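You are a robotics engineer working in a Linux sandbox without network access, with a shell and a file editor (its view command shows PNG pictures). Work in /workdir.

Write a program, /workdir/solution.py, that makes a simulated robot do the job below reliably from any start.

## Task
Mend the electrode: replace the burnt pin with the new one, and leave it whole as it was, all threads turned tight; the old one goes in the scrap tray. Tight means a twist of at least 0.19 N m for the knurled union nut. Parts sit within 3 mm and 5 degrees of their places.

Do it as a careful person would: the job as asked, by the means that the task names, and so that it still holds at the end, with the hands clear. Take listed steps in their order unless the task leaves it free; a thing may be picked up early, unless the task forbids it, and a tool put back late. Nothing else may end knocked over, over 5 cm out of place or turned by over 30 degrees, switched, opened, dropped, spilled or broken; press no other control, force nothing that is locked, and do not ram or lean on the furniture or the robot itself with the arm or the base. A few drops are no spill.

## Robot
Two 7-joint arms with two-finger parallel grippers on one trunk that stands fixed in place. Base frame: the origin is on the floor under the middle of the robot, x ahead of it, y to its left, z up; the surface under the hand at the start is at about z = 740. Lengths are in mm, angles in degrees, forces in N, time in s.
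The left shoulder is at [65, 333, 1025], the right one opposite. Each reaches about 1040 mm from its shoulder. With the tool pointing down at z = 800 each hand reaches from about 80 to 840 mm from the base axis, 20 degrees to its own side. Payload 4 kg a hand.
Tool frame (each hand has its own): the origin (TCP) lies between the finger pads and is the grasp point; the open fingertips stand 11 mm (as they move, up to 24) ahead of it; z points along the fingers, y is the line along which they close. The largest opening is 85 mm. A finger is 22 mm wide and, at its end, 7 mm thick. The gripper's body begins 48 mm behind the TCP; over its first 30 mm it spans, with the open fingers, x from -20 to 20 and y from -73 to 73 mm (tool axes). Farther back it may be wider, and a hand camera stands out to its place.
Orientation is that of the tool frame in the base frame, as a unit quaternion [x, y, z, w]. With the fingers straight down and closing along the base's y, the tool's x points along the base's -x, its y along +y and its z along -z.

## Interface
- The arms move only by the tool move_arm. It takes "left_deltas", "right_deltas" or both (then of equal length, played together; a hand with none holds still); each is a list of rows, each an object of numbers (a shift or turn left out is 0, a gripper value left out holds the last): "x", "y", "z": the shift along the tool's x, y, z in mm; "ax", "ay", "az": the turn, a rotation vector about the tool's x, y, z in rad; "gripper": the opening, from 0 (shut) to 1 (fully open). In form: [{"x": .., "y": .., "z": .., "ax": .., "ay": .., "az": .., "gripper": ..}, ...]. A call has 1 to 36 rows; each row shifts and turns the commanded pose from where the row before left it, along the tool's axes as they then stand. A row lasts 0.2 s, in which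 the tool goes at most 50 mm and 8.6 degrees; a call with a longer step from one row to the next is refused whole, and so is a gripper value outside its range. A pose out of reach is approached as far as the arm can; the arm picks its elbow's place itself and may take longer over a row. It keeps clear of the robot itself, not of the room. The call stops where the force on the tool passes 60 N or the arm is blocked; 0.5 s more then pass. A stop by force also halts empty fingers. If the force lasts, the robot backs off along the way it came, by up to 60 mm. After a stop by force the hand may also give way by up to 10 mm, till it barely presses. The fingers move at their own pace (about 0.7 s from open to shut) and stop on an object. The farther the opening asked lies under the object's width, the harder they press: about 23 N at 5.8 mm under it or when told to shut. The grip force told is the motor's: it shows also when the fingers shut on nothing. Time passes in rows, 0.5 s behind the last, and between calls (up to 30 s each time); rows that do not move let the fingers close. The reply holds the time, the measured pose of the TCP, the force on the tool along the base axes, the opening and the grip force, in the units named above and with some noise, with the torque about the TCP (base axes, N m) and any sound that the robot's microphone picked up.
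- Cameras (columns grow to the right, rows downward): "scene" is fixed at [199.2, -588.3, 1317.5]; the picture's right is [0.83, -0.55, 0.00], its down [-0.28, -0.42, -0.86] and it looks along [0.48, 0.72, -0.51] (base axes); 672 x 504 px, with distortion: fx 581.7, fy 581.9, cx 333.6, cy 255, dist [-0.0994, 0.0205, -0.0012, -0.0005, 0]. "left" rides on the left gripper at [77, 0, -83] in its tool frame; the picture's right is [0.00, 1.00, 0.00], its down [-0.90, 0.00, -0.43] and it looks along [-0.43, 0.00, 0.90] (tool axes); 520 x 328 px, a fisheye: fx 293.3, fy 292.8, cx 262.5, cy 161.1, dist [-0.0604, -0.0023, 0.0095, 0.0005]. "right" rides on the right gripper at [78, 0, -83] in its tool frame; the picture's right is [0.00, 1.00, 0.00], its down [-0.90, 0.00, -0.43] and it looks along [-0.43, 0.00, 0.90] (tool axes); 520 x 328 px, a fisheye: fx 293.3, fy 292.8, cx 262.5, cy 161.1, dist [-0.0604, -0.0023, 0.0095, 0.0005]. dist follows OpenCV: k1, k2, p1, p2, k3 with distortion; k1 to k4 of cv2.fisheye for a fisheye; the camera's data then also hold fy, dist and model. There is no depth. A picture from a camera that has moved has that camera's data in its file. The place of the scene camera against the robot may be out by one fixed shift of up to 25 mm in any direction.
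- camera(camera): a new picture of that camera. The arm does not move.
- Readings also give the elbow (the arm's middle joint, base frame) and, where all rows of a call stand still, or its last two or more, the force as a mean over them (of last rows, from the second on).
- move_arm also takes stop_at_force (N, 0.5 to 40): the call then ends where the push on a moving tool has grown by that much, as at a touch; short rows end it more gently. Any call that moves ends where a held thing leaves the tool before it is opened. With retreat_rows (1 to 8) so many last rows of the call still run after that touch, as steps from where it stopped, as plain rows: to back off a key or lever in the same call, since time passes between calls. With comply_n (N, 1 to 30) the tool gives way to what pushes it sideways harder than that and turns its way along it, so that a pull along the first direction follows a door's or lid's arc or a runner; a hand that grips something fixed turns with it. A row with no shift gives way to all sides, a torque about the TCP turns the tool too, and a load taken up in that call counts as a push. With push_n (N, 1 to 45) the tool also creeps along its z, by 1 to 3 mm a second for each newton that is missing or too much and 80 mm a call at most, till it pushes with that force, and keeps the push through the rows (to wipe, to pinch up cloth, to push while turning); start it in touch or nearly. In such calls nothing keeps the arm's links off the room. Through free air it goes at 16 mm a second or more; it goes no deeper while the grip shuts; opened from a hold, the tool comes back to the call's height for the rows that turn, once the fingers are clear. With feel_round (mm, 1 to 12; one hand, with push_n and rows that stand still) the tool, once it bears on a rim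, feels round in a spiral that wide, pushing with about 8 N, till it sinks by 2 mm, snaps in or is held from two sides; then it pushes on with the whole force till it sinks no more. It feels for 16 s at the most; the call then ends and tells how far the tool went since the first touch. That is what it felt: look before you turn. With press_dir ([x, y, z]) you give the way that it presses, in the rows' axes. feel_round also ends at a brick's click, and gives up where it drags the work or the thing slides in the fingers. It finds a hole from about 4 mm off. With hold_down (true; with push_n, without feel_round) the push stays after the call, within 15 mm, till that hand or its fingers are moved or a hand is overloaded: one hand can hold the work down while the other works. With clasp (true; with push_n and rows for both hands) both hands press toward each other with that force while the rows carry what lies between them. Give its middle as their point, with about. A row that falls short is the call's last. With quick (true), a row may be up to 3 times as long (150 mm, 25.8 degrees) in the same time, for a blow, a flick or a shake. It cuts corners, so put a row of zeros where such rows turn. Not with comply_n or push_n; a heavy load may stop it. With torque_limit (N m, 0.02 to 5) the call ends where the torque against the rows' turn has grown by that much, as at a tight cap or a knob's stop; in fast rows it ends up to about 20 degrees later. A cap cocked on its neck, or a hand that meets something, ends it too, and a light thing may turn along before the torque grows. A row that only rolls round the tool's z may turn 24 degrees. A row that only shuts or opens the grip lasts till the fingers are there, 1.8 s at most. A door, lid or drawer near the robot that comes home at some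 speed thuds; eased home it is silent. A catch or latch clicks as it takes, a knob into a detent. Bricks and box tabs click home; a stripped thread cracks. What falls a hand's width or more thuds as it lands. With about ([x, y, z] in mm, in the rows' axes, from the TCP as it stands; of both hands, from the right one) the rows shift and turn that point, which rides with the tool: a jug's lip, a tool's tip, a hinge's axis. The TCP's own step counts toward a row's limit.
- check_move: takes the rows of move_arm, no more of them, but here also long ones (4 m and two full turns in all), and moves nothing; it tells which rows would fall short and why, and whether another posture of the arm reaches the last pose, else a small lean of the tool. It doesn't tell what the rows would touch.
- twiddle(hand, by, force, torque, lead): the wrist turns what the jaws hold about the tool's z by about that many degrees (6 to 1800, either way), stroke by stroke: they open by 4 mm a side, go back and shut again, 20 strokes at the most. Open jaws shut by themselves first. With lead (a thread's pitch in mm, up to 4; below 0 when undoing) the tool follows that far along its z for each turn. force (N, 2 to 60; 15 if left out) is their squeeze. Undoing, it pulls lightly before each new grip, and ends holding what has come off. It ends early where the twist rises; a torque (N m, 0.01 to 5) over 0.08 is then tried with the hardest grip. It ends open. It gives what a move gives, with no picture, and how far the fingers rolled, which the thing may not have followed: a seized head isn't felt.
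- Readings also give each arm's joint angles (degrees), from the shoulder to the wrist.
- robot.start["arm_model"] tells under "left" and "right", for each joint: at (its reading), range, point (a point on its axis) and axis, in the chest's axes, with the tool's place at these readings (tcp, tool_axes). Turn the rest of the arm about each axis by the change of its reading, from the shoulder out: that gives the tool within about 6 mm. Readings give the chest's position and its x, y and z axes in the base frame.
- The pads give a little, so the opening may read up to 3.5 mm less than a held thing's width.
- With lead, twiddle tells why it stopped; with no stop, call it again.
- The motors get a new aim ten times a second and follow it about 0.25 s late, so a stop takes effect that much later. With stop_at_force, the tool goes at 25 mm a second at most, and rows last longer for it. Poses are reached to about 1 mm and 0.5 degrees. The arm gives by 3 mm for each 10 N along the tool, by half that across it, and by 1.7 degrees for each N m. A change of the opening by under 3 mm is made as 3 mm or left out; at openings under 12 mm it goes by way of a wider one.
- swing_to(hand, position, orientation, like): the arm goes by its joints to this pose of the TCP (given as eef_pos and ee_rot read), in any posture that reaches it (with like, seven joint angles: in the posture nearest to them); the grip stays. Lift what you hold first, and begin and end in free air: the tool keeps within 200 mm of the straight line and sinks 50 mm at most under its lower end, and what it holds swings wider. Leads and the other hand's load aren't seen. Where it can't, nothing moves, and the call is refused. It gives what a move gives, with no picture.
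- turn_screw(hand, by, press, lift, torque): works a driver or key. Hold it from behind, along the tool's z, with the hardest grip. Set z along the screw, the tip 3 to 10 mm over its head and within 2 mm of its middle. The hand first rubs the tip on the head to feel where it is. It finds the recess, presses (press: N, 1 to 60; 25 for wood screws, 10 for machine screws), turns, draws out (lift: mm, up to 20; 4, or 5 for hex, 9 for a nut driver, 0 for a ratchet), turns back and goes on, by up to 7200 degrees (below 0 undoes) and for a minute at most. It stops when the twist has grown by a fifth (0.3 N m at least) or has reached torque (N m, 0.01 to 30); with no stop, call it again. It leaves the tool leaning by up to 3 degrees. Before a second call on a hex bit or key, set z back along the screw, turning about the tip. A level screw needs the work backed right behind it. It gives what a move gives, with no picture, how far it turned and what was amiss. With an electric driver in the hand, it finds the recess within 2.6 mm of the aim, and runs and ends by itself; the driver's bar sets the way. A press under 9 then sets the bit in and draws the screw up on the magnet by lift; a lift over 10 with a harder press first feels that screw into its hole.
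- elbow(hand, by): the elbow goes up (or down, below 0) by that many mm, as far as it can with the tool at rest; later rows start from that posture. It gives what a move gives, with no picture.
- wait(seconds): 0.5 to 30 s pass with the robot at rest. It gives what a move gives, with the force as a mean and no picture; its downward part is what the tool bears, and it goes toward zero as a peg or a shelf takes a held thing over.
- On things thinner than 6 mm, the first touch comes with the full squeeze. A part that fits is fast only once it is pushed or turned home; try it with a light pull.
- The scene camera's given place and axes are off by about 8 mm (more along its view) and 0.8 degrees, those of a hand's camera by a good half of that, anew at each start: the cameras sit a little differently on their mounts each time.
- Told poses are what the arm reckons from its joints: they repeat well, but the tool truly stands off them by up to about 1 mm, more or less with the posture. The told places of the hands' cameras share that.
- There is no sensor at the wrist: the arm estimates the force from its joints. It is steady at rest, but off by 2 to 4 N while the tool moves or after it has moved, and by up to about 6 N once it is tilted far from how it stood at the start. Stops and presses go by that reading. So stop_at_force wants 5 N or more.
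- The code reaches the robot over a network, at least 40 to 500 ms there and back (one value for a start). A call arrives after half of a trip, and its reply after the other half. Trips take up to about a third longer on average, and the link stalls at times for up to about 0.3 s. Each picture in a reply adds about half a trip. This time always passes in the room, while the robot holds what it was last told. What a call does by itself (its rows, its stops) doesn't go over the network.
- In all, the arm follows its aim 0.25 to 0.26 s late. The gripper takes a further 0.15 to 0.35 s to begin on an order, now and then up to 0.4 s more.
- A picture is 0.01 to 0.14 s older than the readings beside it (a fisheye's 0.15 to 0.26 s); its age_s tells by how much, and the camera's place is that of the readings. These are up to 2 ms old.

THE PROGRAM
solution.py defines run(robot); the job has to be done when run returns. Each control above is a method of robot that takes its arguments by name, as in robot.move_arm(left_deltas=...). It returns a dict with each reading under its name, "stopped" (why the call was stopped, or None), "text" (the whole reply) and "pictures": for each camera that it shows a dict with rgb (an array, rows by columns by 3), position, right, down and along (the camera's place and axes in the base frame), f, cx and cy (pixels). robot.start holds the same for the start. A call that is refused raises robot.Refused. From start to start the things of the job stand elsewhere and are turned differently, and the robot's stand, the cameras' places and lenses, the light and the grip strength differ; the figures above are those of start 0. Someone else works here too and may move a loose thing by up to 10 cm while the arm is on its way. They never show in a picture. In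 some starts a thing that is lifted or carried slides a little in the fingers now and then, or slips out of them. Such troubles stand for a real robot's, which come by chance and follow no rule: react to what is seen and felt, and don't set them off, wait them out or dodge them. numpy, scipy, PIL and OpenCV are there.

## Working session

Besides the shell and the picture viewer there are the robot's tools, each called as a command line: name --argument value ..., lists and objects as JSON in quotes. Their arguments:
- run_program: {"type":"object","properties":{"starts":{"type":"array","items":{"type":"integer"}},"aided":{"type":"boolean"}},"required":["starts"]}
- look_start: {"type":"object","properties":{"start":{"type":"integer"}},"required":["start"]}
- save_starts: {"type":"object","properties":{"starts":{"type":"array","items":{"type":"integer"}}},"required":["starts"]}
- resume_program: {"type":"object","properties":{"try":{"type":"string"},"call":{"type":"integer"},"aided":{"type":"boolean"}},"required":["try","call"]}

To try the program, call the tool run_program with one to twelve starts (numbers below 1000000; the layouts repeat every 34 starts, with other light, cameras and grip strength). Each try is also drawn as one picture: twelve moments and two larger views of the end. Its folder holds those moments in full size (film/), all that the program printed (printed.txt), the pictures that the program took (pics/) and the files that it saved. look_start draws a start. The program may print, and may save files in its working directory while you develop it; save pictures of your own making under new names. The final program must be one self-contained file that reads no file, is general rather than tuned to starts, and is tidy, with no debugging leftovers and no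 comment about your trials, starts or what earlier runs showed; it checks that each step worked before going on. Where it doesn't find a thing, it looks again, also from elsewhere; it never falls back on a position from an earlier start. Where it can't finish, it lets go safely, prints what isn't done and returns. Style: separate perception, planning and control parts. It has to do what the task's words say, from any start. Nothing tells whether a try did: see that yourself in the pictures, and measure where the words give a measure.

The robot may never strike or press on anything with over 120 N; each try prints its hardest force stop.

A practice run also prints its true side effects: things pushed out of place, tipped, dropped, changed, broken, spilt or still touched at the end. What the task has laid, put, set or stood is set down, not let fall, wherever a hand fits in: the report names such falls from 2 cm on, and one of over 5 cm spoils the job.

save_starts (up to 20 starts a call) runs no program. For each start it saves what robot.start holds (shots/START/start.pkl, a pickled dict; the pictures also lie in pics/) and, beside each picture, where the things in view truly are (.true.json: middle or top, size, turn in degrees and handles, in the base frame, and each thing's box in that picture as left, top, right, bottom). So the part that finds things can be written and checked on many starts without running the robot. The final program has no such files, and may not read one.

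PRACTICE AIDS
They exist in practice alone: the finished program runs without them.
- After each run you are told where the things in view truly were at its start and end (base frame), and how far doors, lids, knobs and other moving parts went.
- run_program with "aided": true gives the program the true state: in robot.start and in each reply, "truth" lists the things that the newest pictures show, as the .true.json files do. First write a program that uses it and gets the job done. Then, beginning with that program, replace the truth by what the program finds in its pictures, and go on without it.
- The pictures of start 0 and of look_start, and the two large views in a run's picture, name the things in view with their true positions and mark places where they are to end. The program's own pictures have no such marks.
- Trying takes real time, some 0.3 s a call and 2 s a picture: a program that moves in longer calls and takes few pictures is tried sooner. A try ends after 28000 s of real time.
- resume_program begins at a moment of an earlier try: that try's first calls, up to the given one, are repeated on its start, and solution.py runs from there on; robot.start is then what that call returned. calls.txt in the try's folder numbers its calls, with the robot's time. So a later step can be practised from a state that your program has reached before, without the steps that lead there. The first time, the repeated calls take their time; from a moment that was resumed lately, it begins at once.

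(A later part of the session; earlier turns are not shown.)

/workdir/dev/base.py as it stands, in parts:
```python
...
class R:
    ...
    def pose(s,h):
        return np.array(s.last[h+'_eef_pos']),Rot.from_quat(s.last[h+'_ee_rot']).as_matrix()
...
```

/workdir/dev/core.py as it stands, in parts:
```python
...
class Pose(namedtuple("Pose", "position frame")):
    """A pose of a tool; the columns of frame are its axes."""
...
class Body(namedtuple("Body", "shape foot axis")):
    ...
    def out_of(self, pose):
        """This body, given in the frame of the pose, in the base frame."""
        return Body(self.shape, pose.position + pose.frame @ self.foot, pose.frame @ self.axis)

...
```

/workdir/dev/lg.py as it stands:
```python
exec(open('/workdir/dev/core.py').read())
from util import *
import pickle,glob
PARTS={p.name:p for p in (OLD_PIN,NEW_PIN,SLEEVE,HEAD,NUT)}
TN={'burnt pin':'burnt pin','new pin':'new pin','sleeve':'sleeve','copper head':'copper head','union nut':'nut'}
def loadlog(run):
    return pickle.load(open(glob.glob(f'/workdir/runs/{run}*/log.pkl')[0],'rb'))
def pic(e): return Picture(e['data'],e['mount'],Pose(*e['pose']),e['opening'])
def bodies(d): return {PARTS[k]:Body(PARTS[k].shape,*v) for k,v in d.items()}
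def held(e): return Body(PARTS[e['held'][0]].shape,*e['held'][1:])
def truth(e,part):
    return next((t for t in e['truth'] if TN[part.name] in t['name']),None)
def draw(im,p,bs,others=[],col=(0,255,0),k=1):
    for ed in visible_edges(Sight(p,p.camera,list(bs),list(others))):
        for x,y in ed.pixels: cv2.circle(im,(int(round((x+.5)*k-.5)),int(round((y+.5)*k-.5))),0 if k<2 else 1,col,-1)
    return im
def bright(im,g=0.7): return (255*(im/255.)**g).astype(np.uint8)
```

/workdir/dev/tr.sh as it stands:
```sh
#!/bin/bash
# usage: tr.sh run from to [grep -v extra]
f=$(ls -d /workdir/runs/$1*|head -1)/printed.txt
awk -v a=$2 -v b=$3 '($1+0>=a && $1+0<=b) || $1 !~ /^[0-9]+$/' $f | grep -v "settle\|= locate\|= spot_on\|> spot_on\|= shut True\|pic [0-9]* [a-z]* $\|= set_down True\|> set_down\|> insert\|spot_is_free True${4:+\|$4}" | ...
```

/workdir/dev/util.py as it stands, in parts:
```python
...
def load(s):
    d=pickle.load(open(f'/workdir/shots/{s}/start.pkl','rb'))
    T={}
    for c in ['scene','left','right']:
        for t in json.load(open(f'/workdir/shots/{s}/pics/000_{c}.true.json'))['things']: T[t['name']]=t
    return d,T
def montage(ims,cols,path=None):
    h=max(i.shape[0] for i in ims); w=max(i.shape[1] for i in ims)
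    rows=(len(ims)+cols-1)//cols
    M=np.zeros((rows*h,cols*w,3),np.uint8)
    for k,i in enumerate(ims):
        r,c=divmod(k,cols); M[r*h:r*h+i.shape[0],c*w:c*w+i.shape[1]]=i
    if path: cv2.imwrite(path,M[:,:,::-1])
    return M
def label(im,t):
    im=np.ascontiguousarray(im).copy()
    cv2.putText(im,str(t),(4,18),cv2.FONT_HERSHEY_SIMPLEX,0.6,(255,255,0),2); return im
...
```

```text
 331  218.0  ! reach Mishap the left arm found no free way
 331  218.0 ! withdraw Mishap the left arm found no free way
Traceback (most recent call last):
  File "solution.py", line 1593, in run
    try: _run(_Proxy(robot))
         ~~~~^^^^^^^^^^^^^^^
  File "solution.py", line 1522, in run
    job.withdraw()
    ~~~~~~~~~~~~^^
  File "solution.py", line 1552, in g
    try: r=f(*a,**k)
           ~^^^^^^^^
  File "solution.py", line 1510, in withdraw
    self.rest(arm)
    ~~~~~~~~~^^^^^
  File "solution.py", line 1177, in rest
    self.reach(arm, look_options(arm.state, arm.shoulder + [310, 0.4 * arm.shoulder[1], 20], 0, (0,)))
    ~~~~~~~~~~^^^^^^^^^^^^^^^^^^^^^^^^^^^^^^^^^^^^^^^^^^^^^^^^^^^^^^^^^^^^^^^^^^^^^^^^^^^^^^^^^^^^^^^^
  File "solution.py", line 1552, in g
    try: r=f(*a,**k)
           ~^^^^^^^^
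  File "solution.py", line 1172, in reach
    raise Mishap(f"the {arm.side} arm found no free way")
<run_path>.Mishap: the left arm found no free way

start 17: the program ran to its end; ended at 539 s after 279 calls; force stops 0; side effects: ne nut is still touched; picture: runs/011_start17/film.png
truly, at the start (base frame, mm): new pin middle [786.0, 484.0, 772.0], turned 117.0 degrees; copper head middle [690.0, 100.0, 848.0], turned -90.0 degrees; knurled union nut middle [690.0, 100.0, 831.0], turned -90.0 degrees; burnt pin middle [690.0, 100.0, 848.0], turned -90.0 degrees; tray top [576.0, -176.0, 744.0], turned -55.0 degrees; scrap tray middle [576.0, -176.0, 755.0], turned -55.0 degrees
truly, at the end (base frame, mm): copper head middle [690.0, 100.0, 848.0], turned -85.0 degrees; knurled union nut middle [690.0, 100.0, 831.0], turned -127.0 degrees; burnt pin middle [581.0, -177.0, 776.0], turned -100.0 degrees; tray top [576.0, -176.0, 744.0], turned -55.0 degrees; leaflet middle [923.0, 6.0, 873.0], turned -80.0 degrees; scrap tray middle [576.0, -176.0, 755.0], turned -55.0 degrees; blue pad middle [670.0, 400.0, 744.0], turned -86.0 degrees
roll_by True [0.0s] p=[690.1, 100.1, 846.5] F=[1.5, -1.9, 2.8] T=0.04 w=66.3 j7=-101.0 
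 270  507.4   = shut True [0.0s] p=[690.1, 100.7, 847.1] F=[0.8, -1.5, 3.6] T=0.07 w=52.0 j7=-101.0 
 271  512.0   = roll_by True [0.0s] p=[689.5, 99.6, 846.1] F=[-1.4, -5.0, 4.4] T=0.03 w=51.5 j7=103.6 
 273  517.9   = roll_by True [0.0s] p=[689.9, 100.4, 844.8] F=[-1.6, -1.0, 2.7] T=0.09 w=66.3 j7=-101.4 
 274  519.7   = shut True [0.0s] p=[690.0, 100.5, 845.1] F=[-1.5, -1.0, 2.7] T=0.10 w=51.5 j7=-101.3 
 275  524.3   = roll_by True [0.0s] p=[689.8, 99.7, 844.3] F=[-1.9, -4.3, 4.2] T=0.02 w=51.5 j7=101.5 
 277  530.3   = roll_by True [0.0s] p=[689.7, 99.9, 843.6] F=[-0.5, -3.8, 4.2] T=0.08 w=66.3 j7=-102.5 
 278  532.3   = shut True [0.0s] p=[689.9, 100.4, 843.4] F=[0.4, -3.8, 4.2] T=0.13 w=51.5 j7=-102.5 
 279  538.8     | move_arm stopped in row 27 (left hand): the torque grew by the amount asked; the commanded pose is now the measured one
 279  538.8   = roll_by False [0.0s] p=[689.8, 100.2, 843.5] F=[0.0, -2.2, 2.7] T=0.09 w=50.4 j7=41.8 
 279  538.8   > wring left
 279  538.8   ! wring TypeError Job.wring() takes 2 positional arguments but 3 were given
 279  538.8  ! do_up_nut TypeError Job.wring() takes 2 positional arguments but 3 were given
 279  538.8 ! put TypeError Job.wring() takes 2 positional arguments but 3 were given
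Traceback (most recent call last):
  File "solution.py", line 1593, in run
    try: _run(_Proxy(robot))
         ~~~~^^^^^^^^^^^^^^^
  File "solution.py", line 1518, in run
    to_do[0][1]()
    ~~~~~~~~~~~^^
  File "solution.py", line 1506, in <lambda>
    ("do the union nut up tight", lambda: self.mount(NUT))]
                                          ~~~~~~~~~~^^^^^
  File "solution.py", line 1495, in mount
    self.bring(part, aim, done)
    ~~~~~~~~~~^^^^^^^^^^^^^^^^^
  File "solution.py", line 1457, in bring
    self.put(arm, part, carry.targets)
    ~~~~~~~~^^^^^^^^^^^^^^^^^^^^^^^^^^
  File "solution.py", line 1552, in g
    try: r=f(*a,**k)
           ~^^^^^^^^
  File "solution.py", line 1347, in put
    self.do_up_nut(arm)
    ~~~~~~~~~~~~~~^^^^^
  File "solution.py", line 1552, in g
    try: r=f(*a,**k)
           ~^^^^^^^^
  File "solution.py", line 1422, in do_up_nut
    if not ran and self.wring(arm, np.mean(idle)) > 1.4 * TIGHT:
                   ~~~~~~~~~~^^^^^^^^^^^^^^^^^^^^
  File "solution.py", line 1552, in g
    try: r=f(*a,**k)
           ~^^^^^^^^
TypeError: Job.wring() takes 2 positional arguments but 3 were given

start 22: the program ran to its end; ended at 397 s after 260 calls; force stops 0; side effects: none; picture: runs/011_start22/film.png
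truly, at the start (base frame, mm): new pin middle [545.0, 7.0, 772.0], turned -40.0 degrees; copper head middle [640.0, -100.0, 848.0], turned -90.0 degrees; knurled union nut middle [640.0, -100.0, 831.0], turned -90.0 degrees; burnt pin middle [640.0, -100.0, 848.0], turned -90.0 degrees; tray top [523.0, -288.0, 744.0], turned -69.0 degrees; scrap tray middle [523.0, -288.0, 755.0], turned -69.0 degrees; blue pad middle [620.0, 200.0, 744.0], turned -86.0 degrees
truly, at the end (base frame, mm): new pin middle [638.0, -103.0, 852.0], turned -74.0 degrees; insulating sleeve middle [441.0, 11.0, 747.0], turned -92.0 degrees; copper head middle [600.0, 70.0, 758.0], turned -76.0 degrees; knurled union nut middle [501.0, -90.0, 749.0], turned -23.0 degrees; burnt pin middle [527.0, -287.0, 776.0], turned -109.0 degrees; tray top [523.0, -288.0, 744.0], turned -69.0 degrees; scrap tray middle [523.0, -288.0, 755.0], turned -69.0 degrees
.0] side=21 lean=-0) [0.1s] right j=[-142, -60, -121, 47, -47, 89, 23] 
 243  376.7   pic 53 right 
 243  376.7   = find_part (B(mid=[816.2, -200.5, 752.0] tilt=90.0 hd=-89), 0.37) [1.9s]  [('ew pin', [640.0, -100.0, 848.0], 0, -73.0)]
 245  380.8   = reach O(hover=[786.0, -195.0, 868.0] low=[785.6, -195.1, 867.9] side=-10 lean=-15) [0.0s] right j=[-151, -67, -118, 44, -54, 73, 0] 
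 246  380.8   pic 54 right 
 246  380.8   = confirm_loose (B(mid=[816.1, -199.9, 752.0] tilt=90.0 hd=-88), 0.22) [0.1s]  [('ew pin', [640.0, -100.0, 848.0], 0, -73.0)]
 248  383.2  = reach O(hover=[643.0, -144.0, 1030.0] low=[642.6, -143.9, 1029.8] side=-4 lean=-15) [0.0s] right j=[-131, -46, -110, 64, -44, 79, 5] 
 249  383.2  pic 55 right 
 249  383.2  = find_part (B(mid=[477.6, -74.0, 752.0] tilt=90.0 hd=-89), 0.10) [0.1s]  [('ew pin', [640.0, -100.0, 848.0], 0, -73.0)]
 251  385.5  = reach O(hover=[480.0, -150.0, 1040.0] low=[480.0, -150.0, 1040.0] side=4 lean=-0) [0.0s] right j=[-119, -35, -107, 80, -33, 88, 12] 
 252  385.5  pic 56 right 
 252  385.5  = find_part (B(mid=[592.2, -74.2, 752.0] tilt=90.0 hd=-100), 0.39) [0.3s]  [('ew pin', [640.0, -100.0, 848.0], 0, -73.0)]
 252  385.5  > spot_on_bench new pin
 254  388.1   = reach O(hover=[592.0, -74.0, 910.0] low=[592.2, -74.2, 910.0] side=6 lean=-0) [0.1s] right j=[-131, -56, -117, 63, -47, 84, 10] 
 255  388.1   pic 57 right 
 255  388.1   = find_part (B(mid=[673.4, -77.8, 752.0] tilt=90.0 hd=-1), 0.49) [1.9s]  [('ew pin', [640.0, -100.0, 848.0], 0, -73.0)]
 257  392.2   = reach O(hover=[673.0, -78.0, 872.0] low=[673.4, -77.8, 872.0] side=-17 lean=-0) [0.1s] right j=[-142, -66, -118, 43, -54, 89, -17] 
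 258  392.2   pic 58 right 
 258  392.2   = confirm_loose (B(mid=[673.5, -77.5, 764.3] tilt=90.0 hd=-1), 0.34) [0.1s]  [('ew pin', [640.0, -100.0, 848.0], 0, -73.0)]
 258  392.2  = spot_on_bench B(mid=[673.5, -77.5, 764.3] tilt=90.0 hd=-1)   [('ew pin', [640.0, -100.0, 848.0], 0, -73.0)]
 258  392.2 = locate B(mid=[673.5, -77.5, 764.3] tilt=90.0 hd=-1)   [('ew pin', [640.0, -100.0, 848.0], 0, -73.0)]
 258  392.2 ! plan_carry Trouble no hand can take the new pin from where it is
Stopped, because no hand can take the new pin from where it is. Not done: set the new pin in the holder; put the sleeve back; put the copper head back; do the union nut up tight.
 258  392.2 > withdraw
 260  396.8  = reach O(hover=[367.0, -468.0, 1045.0] low=[366.8, -468.0, 1044.8] side=-23 lean=-0) [0.0s] right j=[-141, -21, -92, 100, -21, 79, 30]

start 24: the program ran to its end; ended at 432 s after 229 calls; force stops 0; side effects: none; picture: runs/011_start24/film.png
truly, at the start (base frame, mm): new pin middle [666.0, 112.0, 772.0], turned 97.0 degrees; copper head middle [640.0, 0.0, 848.0], turned -90.0 degrees; knurled union nut middle [640.0, 0.0, 831.0], turned -90.0 degrees; burnt pin middle [640.0, 0.0, 848.0], turned -90.0 degrees; tray top [616.0, -182.0, 744.0], turned -98.0 degrees; scrap tray middle [616.0, -182.0, 755.0], turned -98.0 degrees; blue pad middle [620.0, 300.0, 744.0], turned -86.0 degrees
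truly, at the end (base frame, mm): new pin middle [640.0, 0.0, 848.0], turned 108.0 degrees; insulating sleeve middle [502.0, -68.0, 747.0], turned -114.0 degrees; copper head middle [520.0, 131.0, 758.0], turned -80.0 degrees; knurled union nut middle [500.0, 11.0, 749.0], turned -178.0 degrees; burnt pin middle [618.0, -182.0, 776.0], turned -85.0 degrees; tray top [616.0, -182.0, 744.0], turned -98.0 degrees; blue pad middle [620.0, 300.0, 744.0], turned -86.0 degrees
559.0, -97.0, 1012.0] low=[558.8, -96.6, 1011.9] side=50 lean=-25) [0.0s] right j=[6, 21, -15, 92, -9, 44, 35] 
 212  402.5  pic 37 right 
 212  402.5  = find_part (B(mid=[664.4, 1.5, 752.0] tilt=90.0 hd=92), 0.52) [0.6s]  [('ew pin', [640.0, 0.0, 848.0], 0, 108.0)]
 212  402.5  > spot_on_bench new pin
 214  406.4   = reach O(hover=[664.0, 2.0, 910.0] low=[664.4, 1.5, 910.0] side=49 lean=-0) [0.1s] right j=[27, 63, -4, 26, 4, 90, 19] 
 215  406.4   pic 38 right 
 215  406.4   = find_part (B(mid=[661.7, -50.6, 752.0] tilt=90.0 hd=-178), 0.40) [1.9s]  [('ew pin', [640.0, 0.0, 848.0], 0, 108.0)]
 217  412.9   = reach O(hover=[662.0, -51.0, 872.0] low=[661.7, -50.6, 872.0] side=-35 lean=-0) [0.1s] right j=[26, 58, 6, 43, -5, 78, -56] 
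 218  412.9   pic 39 right 
 218  412.9   = confirm_loose (B(mid=[661.3, -51.4, 752.0] tilt=90.0 hd=179), 0.28) [0.1s]  [('ew pin', [640.0, 0.0, 848.0], 0, 108.0)]
 220  417.8  = reach O(hover=[650.0, 45.0, 1012.0] low=[649.5, 44.6, 1011.9] side=56 lean=-25) [0.1s] right j=[18, 41, -19, 59, 2, 57, 24] 
 221  417.8  pic 40 right 
 221  417.8  = find_part (B(mid=[613.5, -1.5, 752.0] tilt=90.0 hd=-101), 0.49) [0.4s]  [('ew pin', [640.0, 0.0, 848.0], 0, 108.0)]
 221  417.8  > spot_on_bench new pin
 223  420.8   = reach O(hover=[614.0, -2.0, 910.0] low=[613.5, -1.5, 910.0] side=51 lean=-0) [0.1s] right j=[26, 53, -11, 47, 9, 79, 16] 
 224  420.8   pic 41 right 
 224  420.8   = find_part (B(mid=[611.5, 0.8, 752.0] tilt=90.0 hd=-103), 0.51) [1.2s]  [('ew pin', [640.0, 0.0, 848.0], 0, 108.0)]
 226  426.1   = reach O(hover=[561.0, -62.0, 841.0] low=[561.2, -61.9, 841.2] side=51 lean=-42) [0.1s] right j=[-10, 45, -37, 117, 1, -9, 39] 
 227  426.1   pic 42 right 
 227  426.1   = confirm_loose (B(mid=[613.5, 2.4, 762.1] tilt=90.0 hd=-103), 0.35) [0.1s]  [('ew pin', [640.0, 0.0, 848.0], 0, 108.0)]
 227  426.1  = spot_on_bench B(mid=[613.5, 2.4, 762.1] tilt=90.0 hd=-103)   [('ew pin', [640.0, 0.0, 848.0], 0, 108.0)]
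 227  426.1 = locate B(mid=[613.5, 2.4, 762.1] tilt=90.0 hd=-103)   [('ew pin', [640.0, 0.0, 848.0], 0, 108.0)]
 227  426.1 ! plan_carry Trouble no hand can take the new pin from where it is
Stopped, because no hand can take the new pin from where it is. Not done: set the new pin in the holder; put the sleeve back; put the copper head back; do the union nut up tight.
 227  426.1 > withdraw
 229  431.9  = reach O(hover=[368.0, -469.0, 1045.0] low=[368.1, -468.8, 1044.7] side=-3 lean=-0) [0.0s] right j=[-44, 5, -22, 101, 2, 73, 17]

start 26: the program ran to its end; ended at 298 s after 182 calls; force stops 0; side effects: ne burnt pin is still touched; picture: runs/011_start26/film.png
truly, at the start (base frame, mm): new pin middle [816.0, 253.0, 772.0], turned 174.0 degrees; copper head middle [640.0, 100.0, 848.0], turned -90.0 degrees; knurled union nut middle [640.0, 100.0, 831.0], turned -90.0 degrees; burnt pin middle [640.0, 100.0, 848.0], turned -90.0 degrees; tray top [642.0, -189.0, 744.0], turned -72.0 degrees; scrap tray middle [642.0, -189.0, 755.0], turned -72.0 degrees
truly, at the end (base frame, mm): new pin middle [816.0, 253.0, 772.0], turned 174.0 degrees; insulating sleeve middle [472.0, 139.0, 747.0], turned 112.0 degrees; copper head middle [519.0, 229.0, 758.0], turned -60.0 degrees; knurled union nut middle [501.0, 114.0, 749.0], turned 165.0 degrees; burnt pin middle [364.0, -470.0, 996.0], turned -104.0 degrees; tray top [425.0, 31.0, 744.0], turned 174.0 degrees; blue pad middle [620.0, 400.0, 744.0], turned -86.0 degrees
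 185.2, 825.2] F=[0.3, -0.7, -0.2] T=0.21 w=8.4 j7=-16.0 
 171  287.3  = set_down False   [('nt pin', [417.0, 187.0, 791.0], 4, -67.0)]
 173  289.5  = reach O(hover=[412.0, -33.0, 840.0] low=[412.3, -32.6, 806.4] side=20 lean=-12) [0.0s] right j=[54, 30, 16, 112, -8, 28, -13] [('nt pin', [417.0, 187.0, 791.0], 4, -67.0)]
 173  289.5  > set_down right burnt pin ([420.0, -30.0, 740.0], 0, 760.00)
 174  289.5   pic 30 right held B(mid=[420.3, -30.1, 806.2] tilt=0.2 hd=31) in hand B(mid=[1.0, 0.2, 35.3] tilt=168.3 hd=-0)[('nt pin', [416.0, -30.0, 791.0], 3, -81.0)]
 174  289.5   = find_in_hand (B(mid=[1.0, 0.2, 35.3] tilt=168.3 hd=-0), 0.35) [0.1s]  
 174  289.5   = spot_is_free False [0.0s]  
 174  289.5  = set_down False   [('nt pin', [416.0, -30.0, 791.0], 3, -81.0)]
 176  291.4  = reach O(hover=[533.0, -74.0, 840.0] low=[532.8, -73.8, 806.4] side=29 lean=-12) [0.0s] right j=[33, 36, 8, 98, -9, 34, 8] [('nt pin', [416.0, -30.0, 791.0], 3, -81.0)]
 176  291.4  > set_down right burnt pin ([540.0, -70.0, 740.0], 0, 760.00)
 177  291.4   pic 31 right held B(mid=[541.0, -69.9, 806.0] tilt=0.2 hd=-162) in hand B(mid=[1.0, 0.2, 35.3] tilt=168.3 hd=-0)[('nt pin', [536.0, -71.0, 791.0], 4, -73.0)]
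 177  291.4   = find_in_hand (B(mid=[0.9, 0.1, 35.3] tilt=168.3 hd=-0), 0.37) [0.1s]  
 177  291.4   = spot_is_free False [0.0s]  
 177  291.4  = set_down False   [('nt pin', [536.0, -71.0, 791.0], 4, -73.0)]
 179  293.9  = reach O(hover=[393.0, 86.0, 840.0] low=[393.0, 85.9, 806.4] side=31 lean=-12) [0.0s] right j=[62, 36, 13, 98, -6, 34, -16] [('nt pin', [536.0, -71.0, 791.0], 4, -73.0)]
 179  293.9  > set_down right burnt pin ([400.0, 90.0, 740.0], 0, 760.00)
 180  293.9   pic 32 right held B(mid=[399.8, 89.8, 805.9] tilt=0.1 hd=82) in hand B(mid=[0.9, 0.1, 35.3] tilt=168.3 hd=-0)[('nt pin', [397.0, 86.0, 791.0], 4, -70.0)]
 180  293.9   = find_in_hand (B(mid=[0.1, 0.1, 35.0] tilt=166.3 hd=-0), 0.58) [0.1s]  
 180  293.9   = spot_is_free False [0.0s]  
 180  293.9  = set_down False   [('nt pin', [397.0, 86.0, 791.0], 4, -70.0)]
 180  293.9 ! put Trouble there is no place to set the burnt pin down
Stopped, because there is no place to set the burnt pin down. Not done: put the burnt pin in the scrap tray; set the new pin in the holder; put the sleeve back; put the copper head back; do the union nut up tight.
 180  293.9 > withdraw
 182  298.4  = reach O(hover=[369.0, -470.0, 1045.0] low=[369.2, -469.5, 1044.8] side=-3 lean=-0) [0.0s] right j=[14, 5, 42, 102, -3, 74, 26]

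start 33: the program ran to its end; ended at 801 s after 407 calls; force stops 0; side effects: none; picture: runs/011_start33/film.png
truly, at the start (base frame, mm): new pin middle [706.0, 22.0, 772.0], turned -76.0 degrees; copper head middle [640.0, -100.0, 848.0], turned -90.0 degrees; knurled union nut middle [640.0, -100.0, 831.0], turned -90.0 degrees; burnt pin middle [640.0, -100.0, 848.0], turned -90.0 degrees; tray top [658.0, -409.0, 744.0], turned -76.0 degrees; scrap tray middle [658.0, -409.0, 755.0], turned -76.0 degrees
truly, at the end (base frame, mm): new pin middle [640.0, -100.0, 848.0], turned -71.0 degrees; copper head middle [641.0, -100.0, 848.0], turned -73.0 degrees; knurled union nut middle [431.0, 575.0, 746.0], turned -104.0 degrees; burnt pin middle [662.0, -410.0, 776.0], turned -79.0 degrees; tray top [658.0, -409.0, 744.0], turned -76.0 degrees; scrap tray middle [658.0, -409.0, 755.0], turned -76.0 degrees
=[41, 55, -39, 25, 32, 104, -8] 
 384  760.2  pic 76 right 
 384  760.2  = find_part (None, 0.00) [0.0s]  [('on nut', [431.0, 575.0, 746.0], 93, -104.0)]
 386  765.7  = reach O(hover=[480.0, -450.0, 1040.0] low=[480.0, -450.0, 1040.0] side=25 lean=-0) [0.0s] right j=[-45, 23, -43, 84, 16, 78, 25] 
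 387  765.7  pic 77 right 
 387  765.7  = find_part (None, 0.00) [0.0s]  [('on nut', [431.0, 575.0, 746.0], 93, -104.0)]
 389  770.8  = reach O(hover=[581.0, 49.0, 986.0] low=[581.0, 48.6, 985.7] side=36 lean=-35) [0.0s] right j=[14, 31, -32, 91, 37, 29, -30] 
 390  770.8  pic 78 right 
 390  770.8  = find_part (None, 0.00) [0.0s]  [('on nut', [431.0, 575.0, 746.0], 93, -104.0)]
 392  776.0  = reach O(hover=[653.0, -489.0, 1030.0] low=[652.8, -488.9, 1029.8] side=30 lean=-15) [0.0s] right j=[-41, 43, -47, 59, 22, 75, 33] 
 393  776.0  pic 79 right 
 393  776.0  = find_part (B(mid=[469.9, -756.7, 765.8] tilt=90.0 hd=-91), 0.44) [0.2s]  [('on nut', [431.0, 575.0, 746.0], 93, -104.0)]
 393  776.0  > spot_on_bench union nut
 395  780.1   = reach O(hover=[470.0, -757.0, 910.0] low=[469.9, -756.7, 910.0] side=-6 lean=-0) [0.0s] right j=[-61, 48, -33, 64, 25, 73, 24] 
 396  780.1   pic 80 right 
 396  780.1   = find_part (None, 0.00) [0.0s]  [('on nut', [431.0, 575.0, 746.0], 93, -104.0)]
 398  788.1  = reach O(hover=[398.0, 299.0, 986.0] low=[398.3, 298.6, 985.7] side=62 lean=-35) [0.0s] right j=[39, 43, -42, 76, 48, 40, -33] 
 399  788.1  pic 81 right 
 399  788.1  = find_part (None, 0.00) [0.0s]  [('on nut', [431.0, 575.0, 746.0], 93, -104.0)]
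 401  791.3  = reach O(hover=[609.0, 319.0, 986.0] low=[608.9, 318.6, 985.7] side=50 lean=-35) [0.0s] right j=[40, 62, -40, 31, 42, 58, -12] 
 402  791.3  pic 82 right 
 402  791.3  = find_part (None, 0.00) [0.0s]  [('on nut', [431.0, 575.0, 746.0], 93, -104.0)]
 402  791.3  > spot_on_electrode union nut
 404  795.8   = reach O(hover=[639.0, -100.0, 930.0] low=[639.3, -100.2, 930.4] side=42 lean=-0) [0.1s] right j=[5, 55, -44, 51, 35, 83, 2] 
 405  795.8   pic 83 right 
 405  795.8   = find_on_electrode (B(mid=[639.4, -100.0, 829.0] tilt=0.1 hd=61), 0.01) [0.1s]  [('on nut', [431.0, 575.0, 746.0], 93, -104.0)]
 405  795.8 ! locate Trouble the union nut is nowhere to be seen
Stopped, because the union nut is nowhere to be seen. Not done: do the union nut up tight.
 405  795.8 > withdraw
 407  800.5  = reach O(hover=[367.0, -468.0, 1045.0] low=[366.7, -467.7, 1045.0] side=17 lean=-0) [0.0s] right j=[-68, 9, -51, 100, 7, 74, 32]
```

```bash
cd /workdir; for s in 2 4 10 12 16 17 22 24 26 33; do echo "== $s"; grep -h "left the tool\|heard\|Trying" runs/011_start$s/printed.txt | grep -v "^Trying.*slipped" | sed -e 's/  */ /g' -e 's/; the commanded.*//' | cut -c1-120| head -8; done; echo; dev/tr.sh 011_start26 95 171 "roll_by\|find_part\|confirm\|> locate" | cut -c1-200 | tail -n +8 | head -50
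```

```text
== 2
== 4
== 10
== 12
== 16
== 17
== 22
== 24
 102 213.4 | move_arm stopped in row 12 (right hand): the held thing left the tool
== 26
== 33
 213 428.2 | move_arm stopped in row 16 (right hand): the held thing left the tool
Trying again: the right arm did not get where it was sent.
 320 665.8 | move_arm heard: thud stopped in row 8 (right hand): the held thing left the tool
 340 697.1 | move_arm stopped in row 4 (right hand): the held thing left the tool

 104 195.4 = reach O(low=[520.3,229.9,773.6] side=-13 lean=-0) left j=[32,41,32,101,-29,45,27] 
 105 195.4 pic 17 left held B(mid=[519.5,230.1,791] tilt=0.1 hd=95) in hand B(mid=[-0.3,0,15.6] tilt=179.9 hd=0)[('r head',[519,230,791],0,-61.0)]
 105 195.4 = find_in_hand (B(mid=[-0.4,0,15.6] tilt=179.9 hd=2),0.70) 
 107 199.9 | move_arm stopped in row 13 (left hand): the force on the tool changed by as much as was asked; the commanded pose now lies on the row's line,as far along as the tool got
 107 199.9 = creep False p=[520.2,229.4,774.2] F=[1.5,0.2,-0.9] T=0.16 w=31.2 j7=28.3 
 111 203.8 = reach O(low=[519.9,229.4,910] side=-13 lean=-0) left j=[36,32,37,94,-22,60,20] 
 114 208.5 = reach O(low=[519.8,229.2,878] side=107 lean=-0) left j=[50,45,65,97,-45,67,-79] 
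 117 211.4 = reach O(low=[640.3,100.6,948.6] side=38 lean=-0) left j=[38,52,46,51,-35,87,-41] 
 118 211.4 = find_on_electrode (B(mid=[640.2,100.8,848.5] tilt=0.1 hd=113),0.57) [('sleeve',[640,101,849],0,-90.0)]
 118 211.4 = plan_carry Carry(left O(low=[640.2,100.8,868.9] side=18 lean=-0) -> ([520,-10,740],0,760.00)) 
 118 211.4 > pick left sleeve
 121 214.4 = reach O(low=[640.2,100.8,868.9] side=18 lean=-0) left j=[38,53,43,54,-33,82,-21] 
 123 219.6 = creep True p=[640.6,100.5,868.9] F=[1.3,1.1,-0.5] T=0.08 w=41.6 j7=-19.9 
 125 225.6 = creep True p=[640.6,100.7,918.3] F=[1.5,-0.3,-1.9] T=-0.04 w=23.1 j7=-21.2 
 125 225.6 > put left sleeve
 127 228.5 = reach O(low=[520.2,-10,767.3] side=3 lean=0) left j=[55,53,37,77,-34,60,-15] 
 128 228.5 pic 21 left held B(mid=[520.3,-10.1,781.8] tilt=0.2 hd=29) in hand B(mid=[-0.1,0,20.3] tilt=179.7 hd=180)[('sleeve',[520,-10,782],1,-104.0)]
 128 228.5 = find_in_hand (B(mid=[-0.4,-0,20.3] tilt=179.8 hd=180),0.66) 
 130 232.9 = creep True p=[520.1,-11,766.7] F=[2,0.6,-0.3] T=0.19 w=23.1 j7=-13.5 
 134 236.8 = reach O(low=[519.7,-11.1,910] side=3 lean=-0) left j=[57,46,41,71,-30,73,-18] 
 137 241.2 = reach O(low=[520,-11.2,867] side=-117 lean=-0) left j=[43,44,12,74,-9,62,86] 
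 140 244.5 = reach O(low=[640.3,100.6,947.6] side=-42 lean=-0) left j=[32,49,29,51,-22,83,32] 
 141 244.5 = find_on_electrode (B(mid=[640.2,100.7,847.4] tilt=0.2 hd=137),0.59) [('nt pin',[640,100,848],0,-91.0)]
 141 244.5 > spot_tray
 143 246.9 = reach O(low=[551,-101.9,1011.9] side=-42 lean=-25) left j=[58,33,30,75,-23,51,16] 
 144 246.9 = find_tray ([645.41,-190.87,740],107.99) 
 144 246.9 = plan_carry Carry(right O(low=[635.3,99.2,870.9] side=17 lean=-12) -> ([645.41,-190.87,744],0,770.00)) 
 146 251.6 = reach O(low=[369.7,469.5,1044.8] side=23 lean=-0) left j=[36,8,70,103,-8,74,12] 
 146 251.6 > pick right burnt pin
 149 258.0 = reach O(low=[635.3,99.2,870.9] side=17 lean=-12) right j=[44,55,19,42,-12,72,-15] 
 151 263.2 = creep True p=[635.8,99,871.1] F=[-1.4,-1.5,-1.4] T=0.28 w=34.3 j7=-15.6 
 153 268.5 = creep True p=[636.5,98.7,920.4] F=[-1.6,-2.5,-2.5] T=-0.20 w=9.7 j7=-15.5 
 153 268.5 > put right burnt pin
 155 271.2 = reach O(low=[640.8,-192,799.7] side=14 lean=-12) right j=[21,42,13,85,-14,41,12] 
 156 271.2 pic 26 right held B(mid=[646.2,-191.3,815.8] tilt=0.2 hd=-103) in hand B(mid=[-0.3,0,24.2] tilt=168.2 hd=0)[('nt pin',[646,-191,795],1,-88.0)]
 156 271.2 = find_in_hand (B(mid=[-1.1,-0.1,33.9] tilt=166.9 hd=0),0.53) 
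 158 275.3 | move_arm stopped in row 11 (right hand): the force on the tool changed by as much as was asked; the commanded pose now lies on the row's line,as far along as the tool got
 158 275.3 = creep False p=[640.2,-192.5,823.9] F=[-1.3,-1.4,0.2] T=-0.03 w=8.8 j7=12.6 
 159 276.3 = set_down False [('nt pin',[646,-191,795],1,-88.0)]
 161 278.6 = reach O(low=[593.5,-31.2,805.3] side=9 lean=-13) right j=[42,44,18,83,-12,41,-11] 
 162 278.6 pic 27 right held B(mid=[599.5,-29.4,805.7] tilt=0.4 hd=-123) in hand B(mid=[-1.1,-0.1,33.9] tilt=166.9 hd=0)[('nt pin',[598,-32,791],3,-92.0)]
 162 278.6 = find_in_hand (B(mid=[-0.1,0,34.7] tilt=167.2 hd=0),0.49) 
 162 278.6 = spot_is_free False 
 162 278.6 = set_down False [('nt pin',[598,-32,791],3,-92.0)]
 164 280.9 = reach O(low=[413.1,26.8,805.9] side=25 lean=-13) right j=[59,33,17,106,-9,29,-13] 
 165 280.9 pic 28 right held B(mid=[418.8,29.4,805.4] tilt=0.2 hd=-47) in hand B(mid=[-0.1,0,34.7] tilt=167.2 hd=0)[('nt pin',[418,27,791],4,-77.0)]
 165 280.9 = find_in_hand (B(mid=[1.1,0.2,35.3] tilt=168.3 hd=-0),0.56) 
 165 280.9 = spot_is_free False 
 165 280.9 = set_down False [('nt pin',[418,27,791],4,-77.0)]
 167 282.9 = reach O(low=[413.2,185.4,806.4] side=36 lean=-12) right j=[65,46,14,77,-8,45,-16] 
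```

```bash
cd /workdir/dev; cat > t7.py <<'E'
from lg import *
import sys
for run in sorted(glob.glob('/workdir/runs/'+sys.argv[1]+'*')):
    L=loadlog(run.split('/')[-1]) if False else pickle.load(open(run+'/log.pkl','rb')); out=[]; last=None
    for i,e in enumerate(L['pics']):
        if e['held']:
            part=PARTS[e['held'][0]]; t=truth(e,part); pose=Pose(*e['pose']); h=held(e).out_of(pose)
            if t is None: out.append(f'{i}:{part.name[-6:]} none'); continue
            d=(np.array(t['centre'])-h.middle)@pose.frame
            if np.linalg.norm(d)>2.5 or abs(t['tilt']-h.tilt)>3: out.append(f"{i}:{part.name[-6:]} {np.round(d).astype(int).tolist()} t{t['tilt']}")
    print(run.split('/')[-1],sum(1 for e in L['pics'] if e['held']),'; '.join(out[:8]))
E
python3 t7.py 011; cd ..; dev/tr.sh 011_start33 205 235 "roll_by\|find_part\|> locate" | cut -c1-180 | head -30;  dev/tr.sh 011_start33 315 347 "roll_by\|> locate" | cut -c1-180;  dev/tr.sh 011_start24 95 112 "roll_by\|> locate" | cut -c1-180
```

```text
011_start10 8 
011_start12 6 
011_start15 0 
011_start16 1 
011_start17 8 
011_start2 9 59:sleeve [1, 0, 7] t1
011_start22 5 26:nt pin [2, 0, -3] t1
011_start24 5 18:r head [-1, 0, 3] t1
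011_start26 10 26:nt pin [-4, 0, 20] t1; 27:nt pin [-5, 2, 14] t3; 28:nt pin [-5, 2, 14] t4; 29:nt pin [-7, 1, 13] t4; 30:nt pin [-7, -2, 14] t3; 31:nt pin [-8, -1, 14] t4; 32:nt pin [-7, 2, 14] t4
011_start33 13 26:nt pin [1, 0, -3] t0; 33:ew pin [1, 1, 1] t12; 34:ew pin [0, 0, 1] t16; 35:ew pin [1, 0, 3] t17; 43:ew pin [1, 0, -3] t16; 53:r head [0, 0, 4] t0; 54:r head [1, 0, 3] t0
011_start4 5 
011_start8 0 
 205 412.3 = reach O(low=[607,39,892] side=-66 lean=-0) right j=[29,57,-15,43,13,80,-105] 
 206 412.3 = confirm_loose (B(mid=[607,39.1,772] tilt=0.0 hd=28),0.54) [('ew pin',[607,40,772],0,-92.0)]
 206 412.3 = plan_carry Carry(right O(low=[607,39.1,793.8] side=14 lean=-0) -> ([639.35,-100.19,815.45],0,829.45)) 
 206 412.3 > pick right new pin
 208 416.5 = reach O(low=[607,39.1,793.8] side=14 lean=-0) right j=[24,62,-29,47,26,76,-32] 
 211 422.6 = creep True p=[606.5,39.4,792.8] F=[-0.3,2.1,-0.1] T=0.11 w=33.6 j7=-33.4 
 213 428.2 | move_arm stopped in row 16 (right hand): the held thing left the tool; the commanded pose is now the measured one
 213 428.2 ! creep Mishap a part slipped out of the fingers
 213 428.2 ! pick Mishap a part slipped out of the fingers
Trying again: a part slipped out of the fingers.
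 213 428.2 > recover right new pin
 215 433.8 = creep True p=[606.3,39.5,879.9] F=[-2.4,2.2,-0.3] T=0.11 w=28.2 j7=-31.2 
 217 435.4 = reach O(low=[606.5,39.2,910] side=14 lean=-0) right j=[24,58,-30,41,25,84,-30] 
 220 442.5 = reach O(low=[605.9,39.9,892] side=134 lean=-0) right j=[20,63,-48,42,41,86,83] 
 221 442.5 = confirm_loose (B(mid=[605.8,39.8,772] tilt=0.0 hd=46),0.55) [('ew pin',[606,40,772],0,-87.0)]
 221 442.5 = plan_carry Carry(right O(low=[605.8,39.8,793.8] side=74 lean=-0) -> ([639.35,-100.19,815.45],0,829.45)) 
 221 442.5 > pick right new pin
 224 447.4 = reach O(low=[605.8,39.8,793.8] side=74 lean=-0) right j=[22,63,-37,47,34,78,24] 
 227 453.5 = creep True p=[605.7,39.7,792.8] F=[-0.3,1.9,0.6] T=0.09 w=33.9 j7=23.0 
 229 459.7 = creep True p=[605.7,40.3,842.5] F=[-2.1,1.6,-1.6] T=0.02 w=9.9 j7=24.4 
 229 459.7 > put right new pin
 231 462.8 = reach O(low=[639.3,-100.2,868.6] side=62 lean=-0) right j=[6,55,-39,55,31,77,23] 
 232 462.8 pic 42 right held B(mid=[639.3,-100.6,877.3] tilt=0.3 hd=-73) in hand B(mid=[-0.1,-0,21.1] tilt=179.8 hd=-0)[('ew pin',[640,-100,877],0,-99.0)]
 232 462.8 = find_in_hand (B(mid=[-0.4,-0.1,23.7] tilt=161.6 hd=180),0.65) 
 232 462.8 = electrode_shift [-0.1,0.18,0] 
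 234 467.7 | move_arm stopped in row 8 (right hand): the force on the tool changed by as much as was asked; the commanded pose now lies on the row's line,as far along as the tool g
 234 467.7 = creep False p=[642.5,-93.2,881.6] F=[-0.2,-1.2,3.8] T=0.10 w=9.9 j7=29.9 
 235 480.5 | move_arm the right tool went since the first touch: [-8.6,7.2,2.5]
 235 480.5 = feel_in None p=[634,-85.9,883.6] F=[-3.6,-3.2,9.6] T=0.01 w=9.9 j7=28.5 
Trying again: the right arm did not get where it was sent.
Trying again: a part slipped out of the fingers.
Trying again: the right arm did not get where it was sent.
 316 656.7 = creep True p=[500.2,-110.7,764.2] F=[0.1,1.3,0.2] T=0.08 w=70.4 j7=29.3 
 318 662.9 = creep True p=[499.7,-110.4,808.9] F=[-1.3,0,-2.9] T=0.16 w=51.8 j7=31.8 
 318 662.9 > put right union nut
 320 665.8 | move_arm heard: thud stopped in row 8 (right hand): the held thing left the tool; the commanded pose is now the measured one
 320 665.8 ! reach Mishap a part slipped out of the fingers
 320 665.8 ! put Mishap a part slipped out of the fingers
Trying again: a part slipped out of the fingers.
 320 665.8 > recover right union nut
 322 669.4 = creep True p=[614.3,-102.1,929.1] F=[-1.3,0.7,0.1] T=0.14 w=70.1 j7=42.9 
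 324 671.5 = reach O(low=[639.3,-100.2,930.4] side=62 lean=-0) right j=[9,52,-33,52,26,81,26] 
 325 671.5 = find_on_electrode (B(mid=[639.5,-100.2,828.3] tilt=0.1 hd=2),0.01) [('on nut',[546,-139,749],180,163.0)]
 327 673.7 = reach O(low=[614.4,-101.6,910] side=63 lean=-0) right j=[7,50,-33,61,26,75,24] 
 328 673.7 = find_part (B(mid=[545.5,-138.7,749] tilt=180.0 hd=-114),0.75) [('on nut',[546,-139,749],180,163.0)]
 330 678.6 = reach O(low=[545.5,-138.7,869] side=-38 lean=-0) right j=[15,38,-9,85,7,55,-65] 
 331 678.6 = confirm_loose (B(mid=[545.4,-138.9,749] tilt=180.0 hd=-154),0.72) [('on nut',[546,-139,749],180,163.0)]
 331 678.6 = plan_carry Carry(right O(low=[529.2,-133.6,764.5] side=-18 lean=-55) -> ([500,-110,740],90,760.00)) 
 331 678.6 > pick right union nut
 333 682.8 = reach O(low=[529.2,-133.6,764.5] side=-18 lean=-55) right j=[93,74,68,124,51,-12,-134] 
 336 688.5 = creep True p=[529.4,-133.6,764.6] F=[1.6,1.8,1.5] T=0.22 w=70.1 j7=-135.6 
 338 694.9 = creep True p=[529.7,-132.6,810] F=[0.4,0,-1.1] T=-0.09 w=50.6 j7=-131.2 
 338 694.9 > put right union nut
 340 697.1 | move_arm stopped in row 4 (right hand): the held thing left the tool; the commanded pose is now the measured one
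 340 697.1 ! reach Mishap a part slipped out of the fingers
 340 697.1 ! put Mishap a part slipped out of the fingers
Trying again: a part slipped out of the fingers.
 340 697.1 > recover right union nut
 342 700.9 = creep True p=[529.1,-133.8,929.3] F=[0.6,1.8,-1.3] T=0.06 w=70.7 j7=-128.3 
 344 707.6 = reach O(low=[529.2,-133.4,910] side=63 lean=-0) right j=[12,35,-17,84,11,61,31] 
 345 707.6 = find_part (None,0.00) [('on nut',[431,575,746],93,-104.0)]
 347 710.9 = reach O(low=[436.5,-219.9,1011.9] side=43 lean=-25) right j=[-16,1,-21,117,-21,43,51] 
Stopped,because the union nut is nowhere to be seen. Not done: do the union nut up tight.
 95 198.9 = find_on_electrode (B(mid=[640.4,0.2,847.8] tilt=0.1 hd=149),0.73) [('r head',[640,0,848],0,-90.0)]
 95 198.9 = plan_carry Carry(right O(low=[640.4,0.2,863.5] side=10 lean=-0) -> ([520,130,740],0,760.00)) 
 95 198.9 > pick right copper head
 98 202.5 = reach O(low=[640.4,0.2,863.5] side=10 lean=-0) right j=[23,59,-22,36,19,87,-26] 
 100 208.5 = creep True p=[640.5,-0.2,863.7] F=[0.5,0.3,-1.2] T=0.00 w=49.9 j7=-27.8 
 102 213.4 | move_arm stopped in row 12 (right hand): the held thing left the tool; the commanded pose is now the measured one
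 102 213.4 ! creep Mishap a part slipped out of the fingers
 102 213.4 ! pick Mishap a part slipped out of the fingers
Trying again: a part slipped out of the fingers.
 102 213.4 > recover right copper head
 103 216.8 = creep True p=[640.7,0.7,930] F=[1.5,0.2,-3.3] T=-0.12 w=9.7 j7=-26.5 
 105 218.3 = reach O(low=[640.6,0.1,947.8] side=10 lean=-0) right j=[24,58,-23,31,19,91,-25] 
 106 218.3 = find_on_electrode (B(mid=[641.1,0.2,845.7] tilt=0.2 hd=3),0.42) [('r head',[640,0,900],0,-96.0)]
 106 218.3 = plan_carry Carry(right O(low=[641.1,0.2,861.5] side=10 lean=-0) -> ([520,130,740],0,760.00)) 
 106 218.3 > pick right copper head
 109 222.1 = reach O(low=[641.1,0.2,861.5] side=10 lean=-0) right j=[23,59,-22,36,19,86,-26] 
 111 228.0 = creep True p=[640.5,0.2,860.9] F=[0,0.9,0.5] T=0.03 w=49.9 j7=-28.0 
Stopped,because no hand can take the new pin from where it is. Not done: set the new pin in the holder; put the sleeve back; put the copper head back; do the union nut up tight.
```

```bash
cd /workdir/dev; cat >> lg.py <<'E'
def show(items,cols=3,out='../pics/a.png',crop=None,k=1):
    ims=[]; C={}
    for run,i in items:
        if run not in C: C[run]=loadlog(run)
        e=C[run]['pics'][i]; im=bright(e['data']['rgb'].copy())
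        if crop: im=im[crop[1]:crop[3],crop[0]:crop[2]]
        if k!=1: im=cv2.resize(im,None,fx=k,fy=k,interpolation=cv2.INTER_CUBIC)
        ims.append(label(im,f'{run[-2:]}:{i}'))
    montage(ims,cols,out)
E
grep -h "find_on_electrode" -B1 ../runs/011_start{4,12,22,24,33}/printed.txt | grep -v "^--" | paste - - | awk '{print $4,$5,$10,$11,$12,$13,$15,$17,$18,$19,$20,$21,$22,$23}' | sort -k7 | head -12; grep -n "^ 106 .*pic" ../runs/011_start24/printed.txt
python3 - <<'E'
from lg import *
show([('011_start24',17),('011_start33',42),('011_start33',32),('011_start26',26),('011_start2',59),('011_start4',33),('011_start12',38),('011_start24',33)],4,crop=(110,40,410,328))
E
```

```text
83 right (B(mid=[639.4, -100.0, 829.0] tilt=0.1 0.01) [('on nut', [431.0, 575.0, 746.0], 93, -104.0)]
59 right (B(mid=[639.5, -100.2, 828.3] tilt=0.1 0.01) [('on nut', [546.0, -139.0, 749.0], 180, 163.0)]
33 right (B(mid=[640.5, -100.4, 846.2] tilt=0.2 0.04) [('ew pin', [640.0, -100.0, 848.0], 0, 1.0)]
34 right (B(mid=[640.7, -0.2, 847.2] tilt=0.2 0.13) [('ew pin', [640.0, 0.0, 848.0], 0, 108.0)]
78 right (B(mid=[690.9, -49.5, 848.1] tilt=0.2 0.23) [('sleeve', [690.0, -49.0, 849.0], 0, -111.0)] 
58 right (B(mid=[690.8, -49.8, 848.1] tilt=0.1 0.24) [('sleeve', [690.0, -49.0, 849.0], 0, -111.0)] 
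33 right (B(mid=[639.1, -100.1, 846.7] tilt=0.2 0.25) [('ew pin', [640.0, -100.0, 848.0], 0, -73.0)]
20 right (B(mid=[691.1, -50.4, 848.4] tilt=0.2 0.27) [('sleeve', [690.0, -50.0, 849.0], 0, -92.0)] 
40 right (B(mid=[690.6, -49.8, 848.3] tilt=0.1 0.31) [('sleeve', [690.0, -50.0, 849.0], 0, -92.0)] 
17 right (B(mid=[641.1, 0.2, 845.7] tilt=0.2 0.42) [('r head', [640.0, 0.0, 900.0], 0, -96.0)]
12 right (B(mid=[690.7, -51.2, 830.6] tilt=0.3 0.44) [('on nut', [690.0, -50.0, 831.0], 0, -90.0)]
20 right (B(mid=[639.8, -99.8, 847.2] tilt=0.1 0.47) [('sleeve', [640.0, -99.0, 849.0], 0, -90.0)] 
119: 106  218.3   pic 17 right 
124: 106  218.3 > pick right copper headTraceback (most recent call last):
  File "<stdin>", line 2, in <module>
  File "/workdir/dev/lg.py", line 22, in show
    e=C[run]['pics'][i]; im=bright(e['data']['rgb'].copy())
      ~~~~~~~~~~~~~~^^^
IndexError: list index out of range
```

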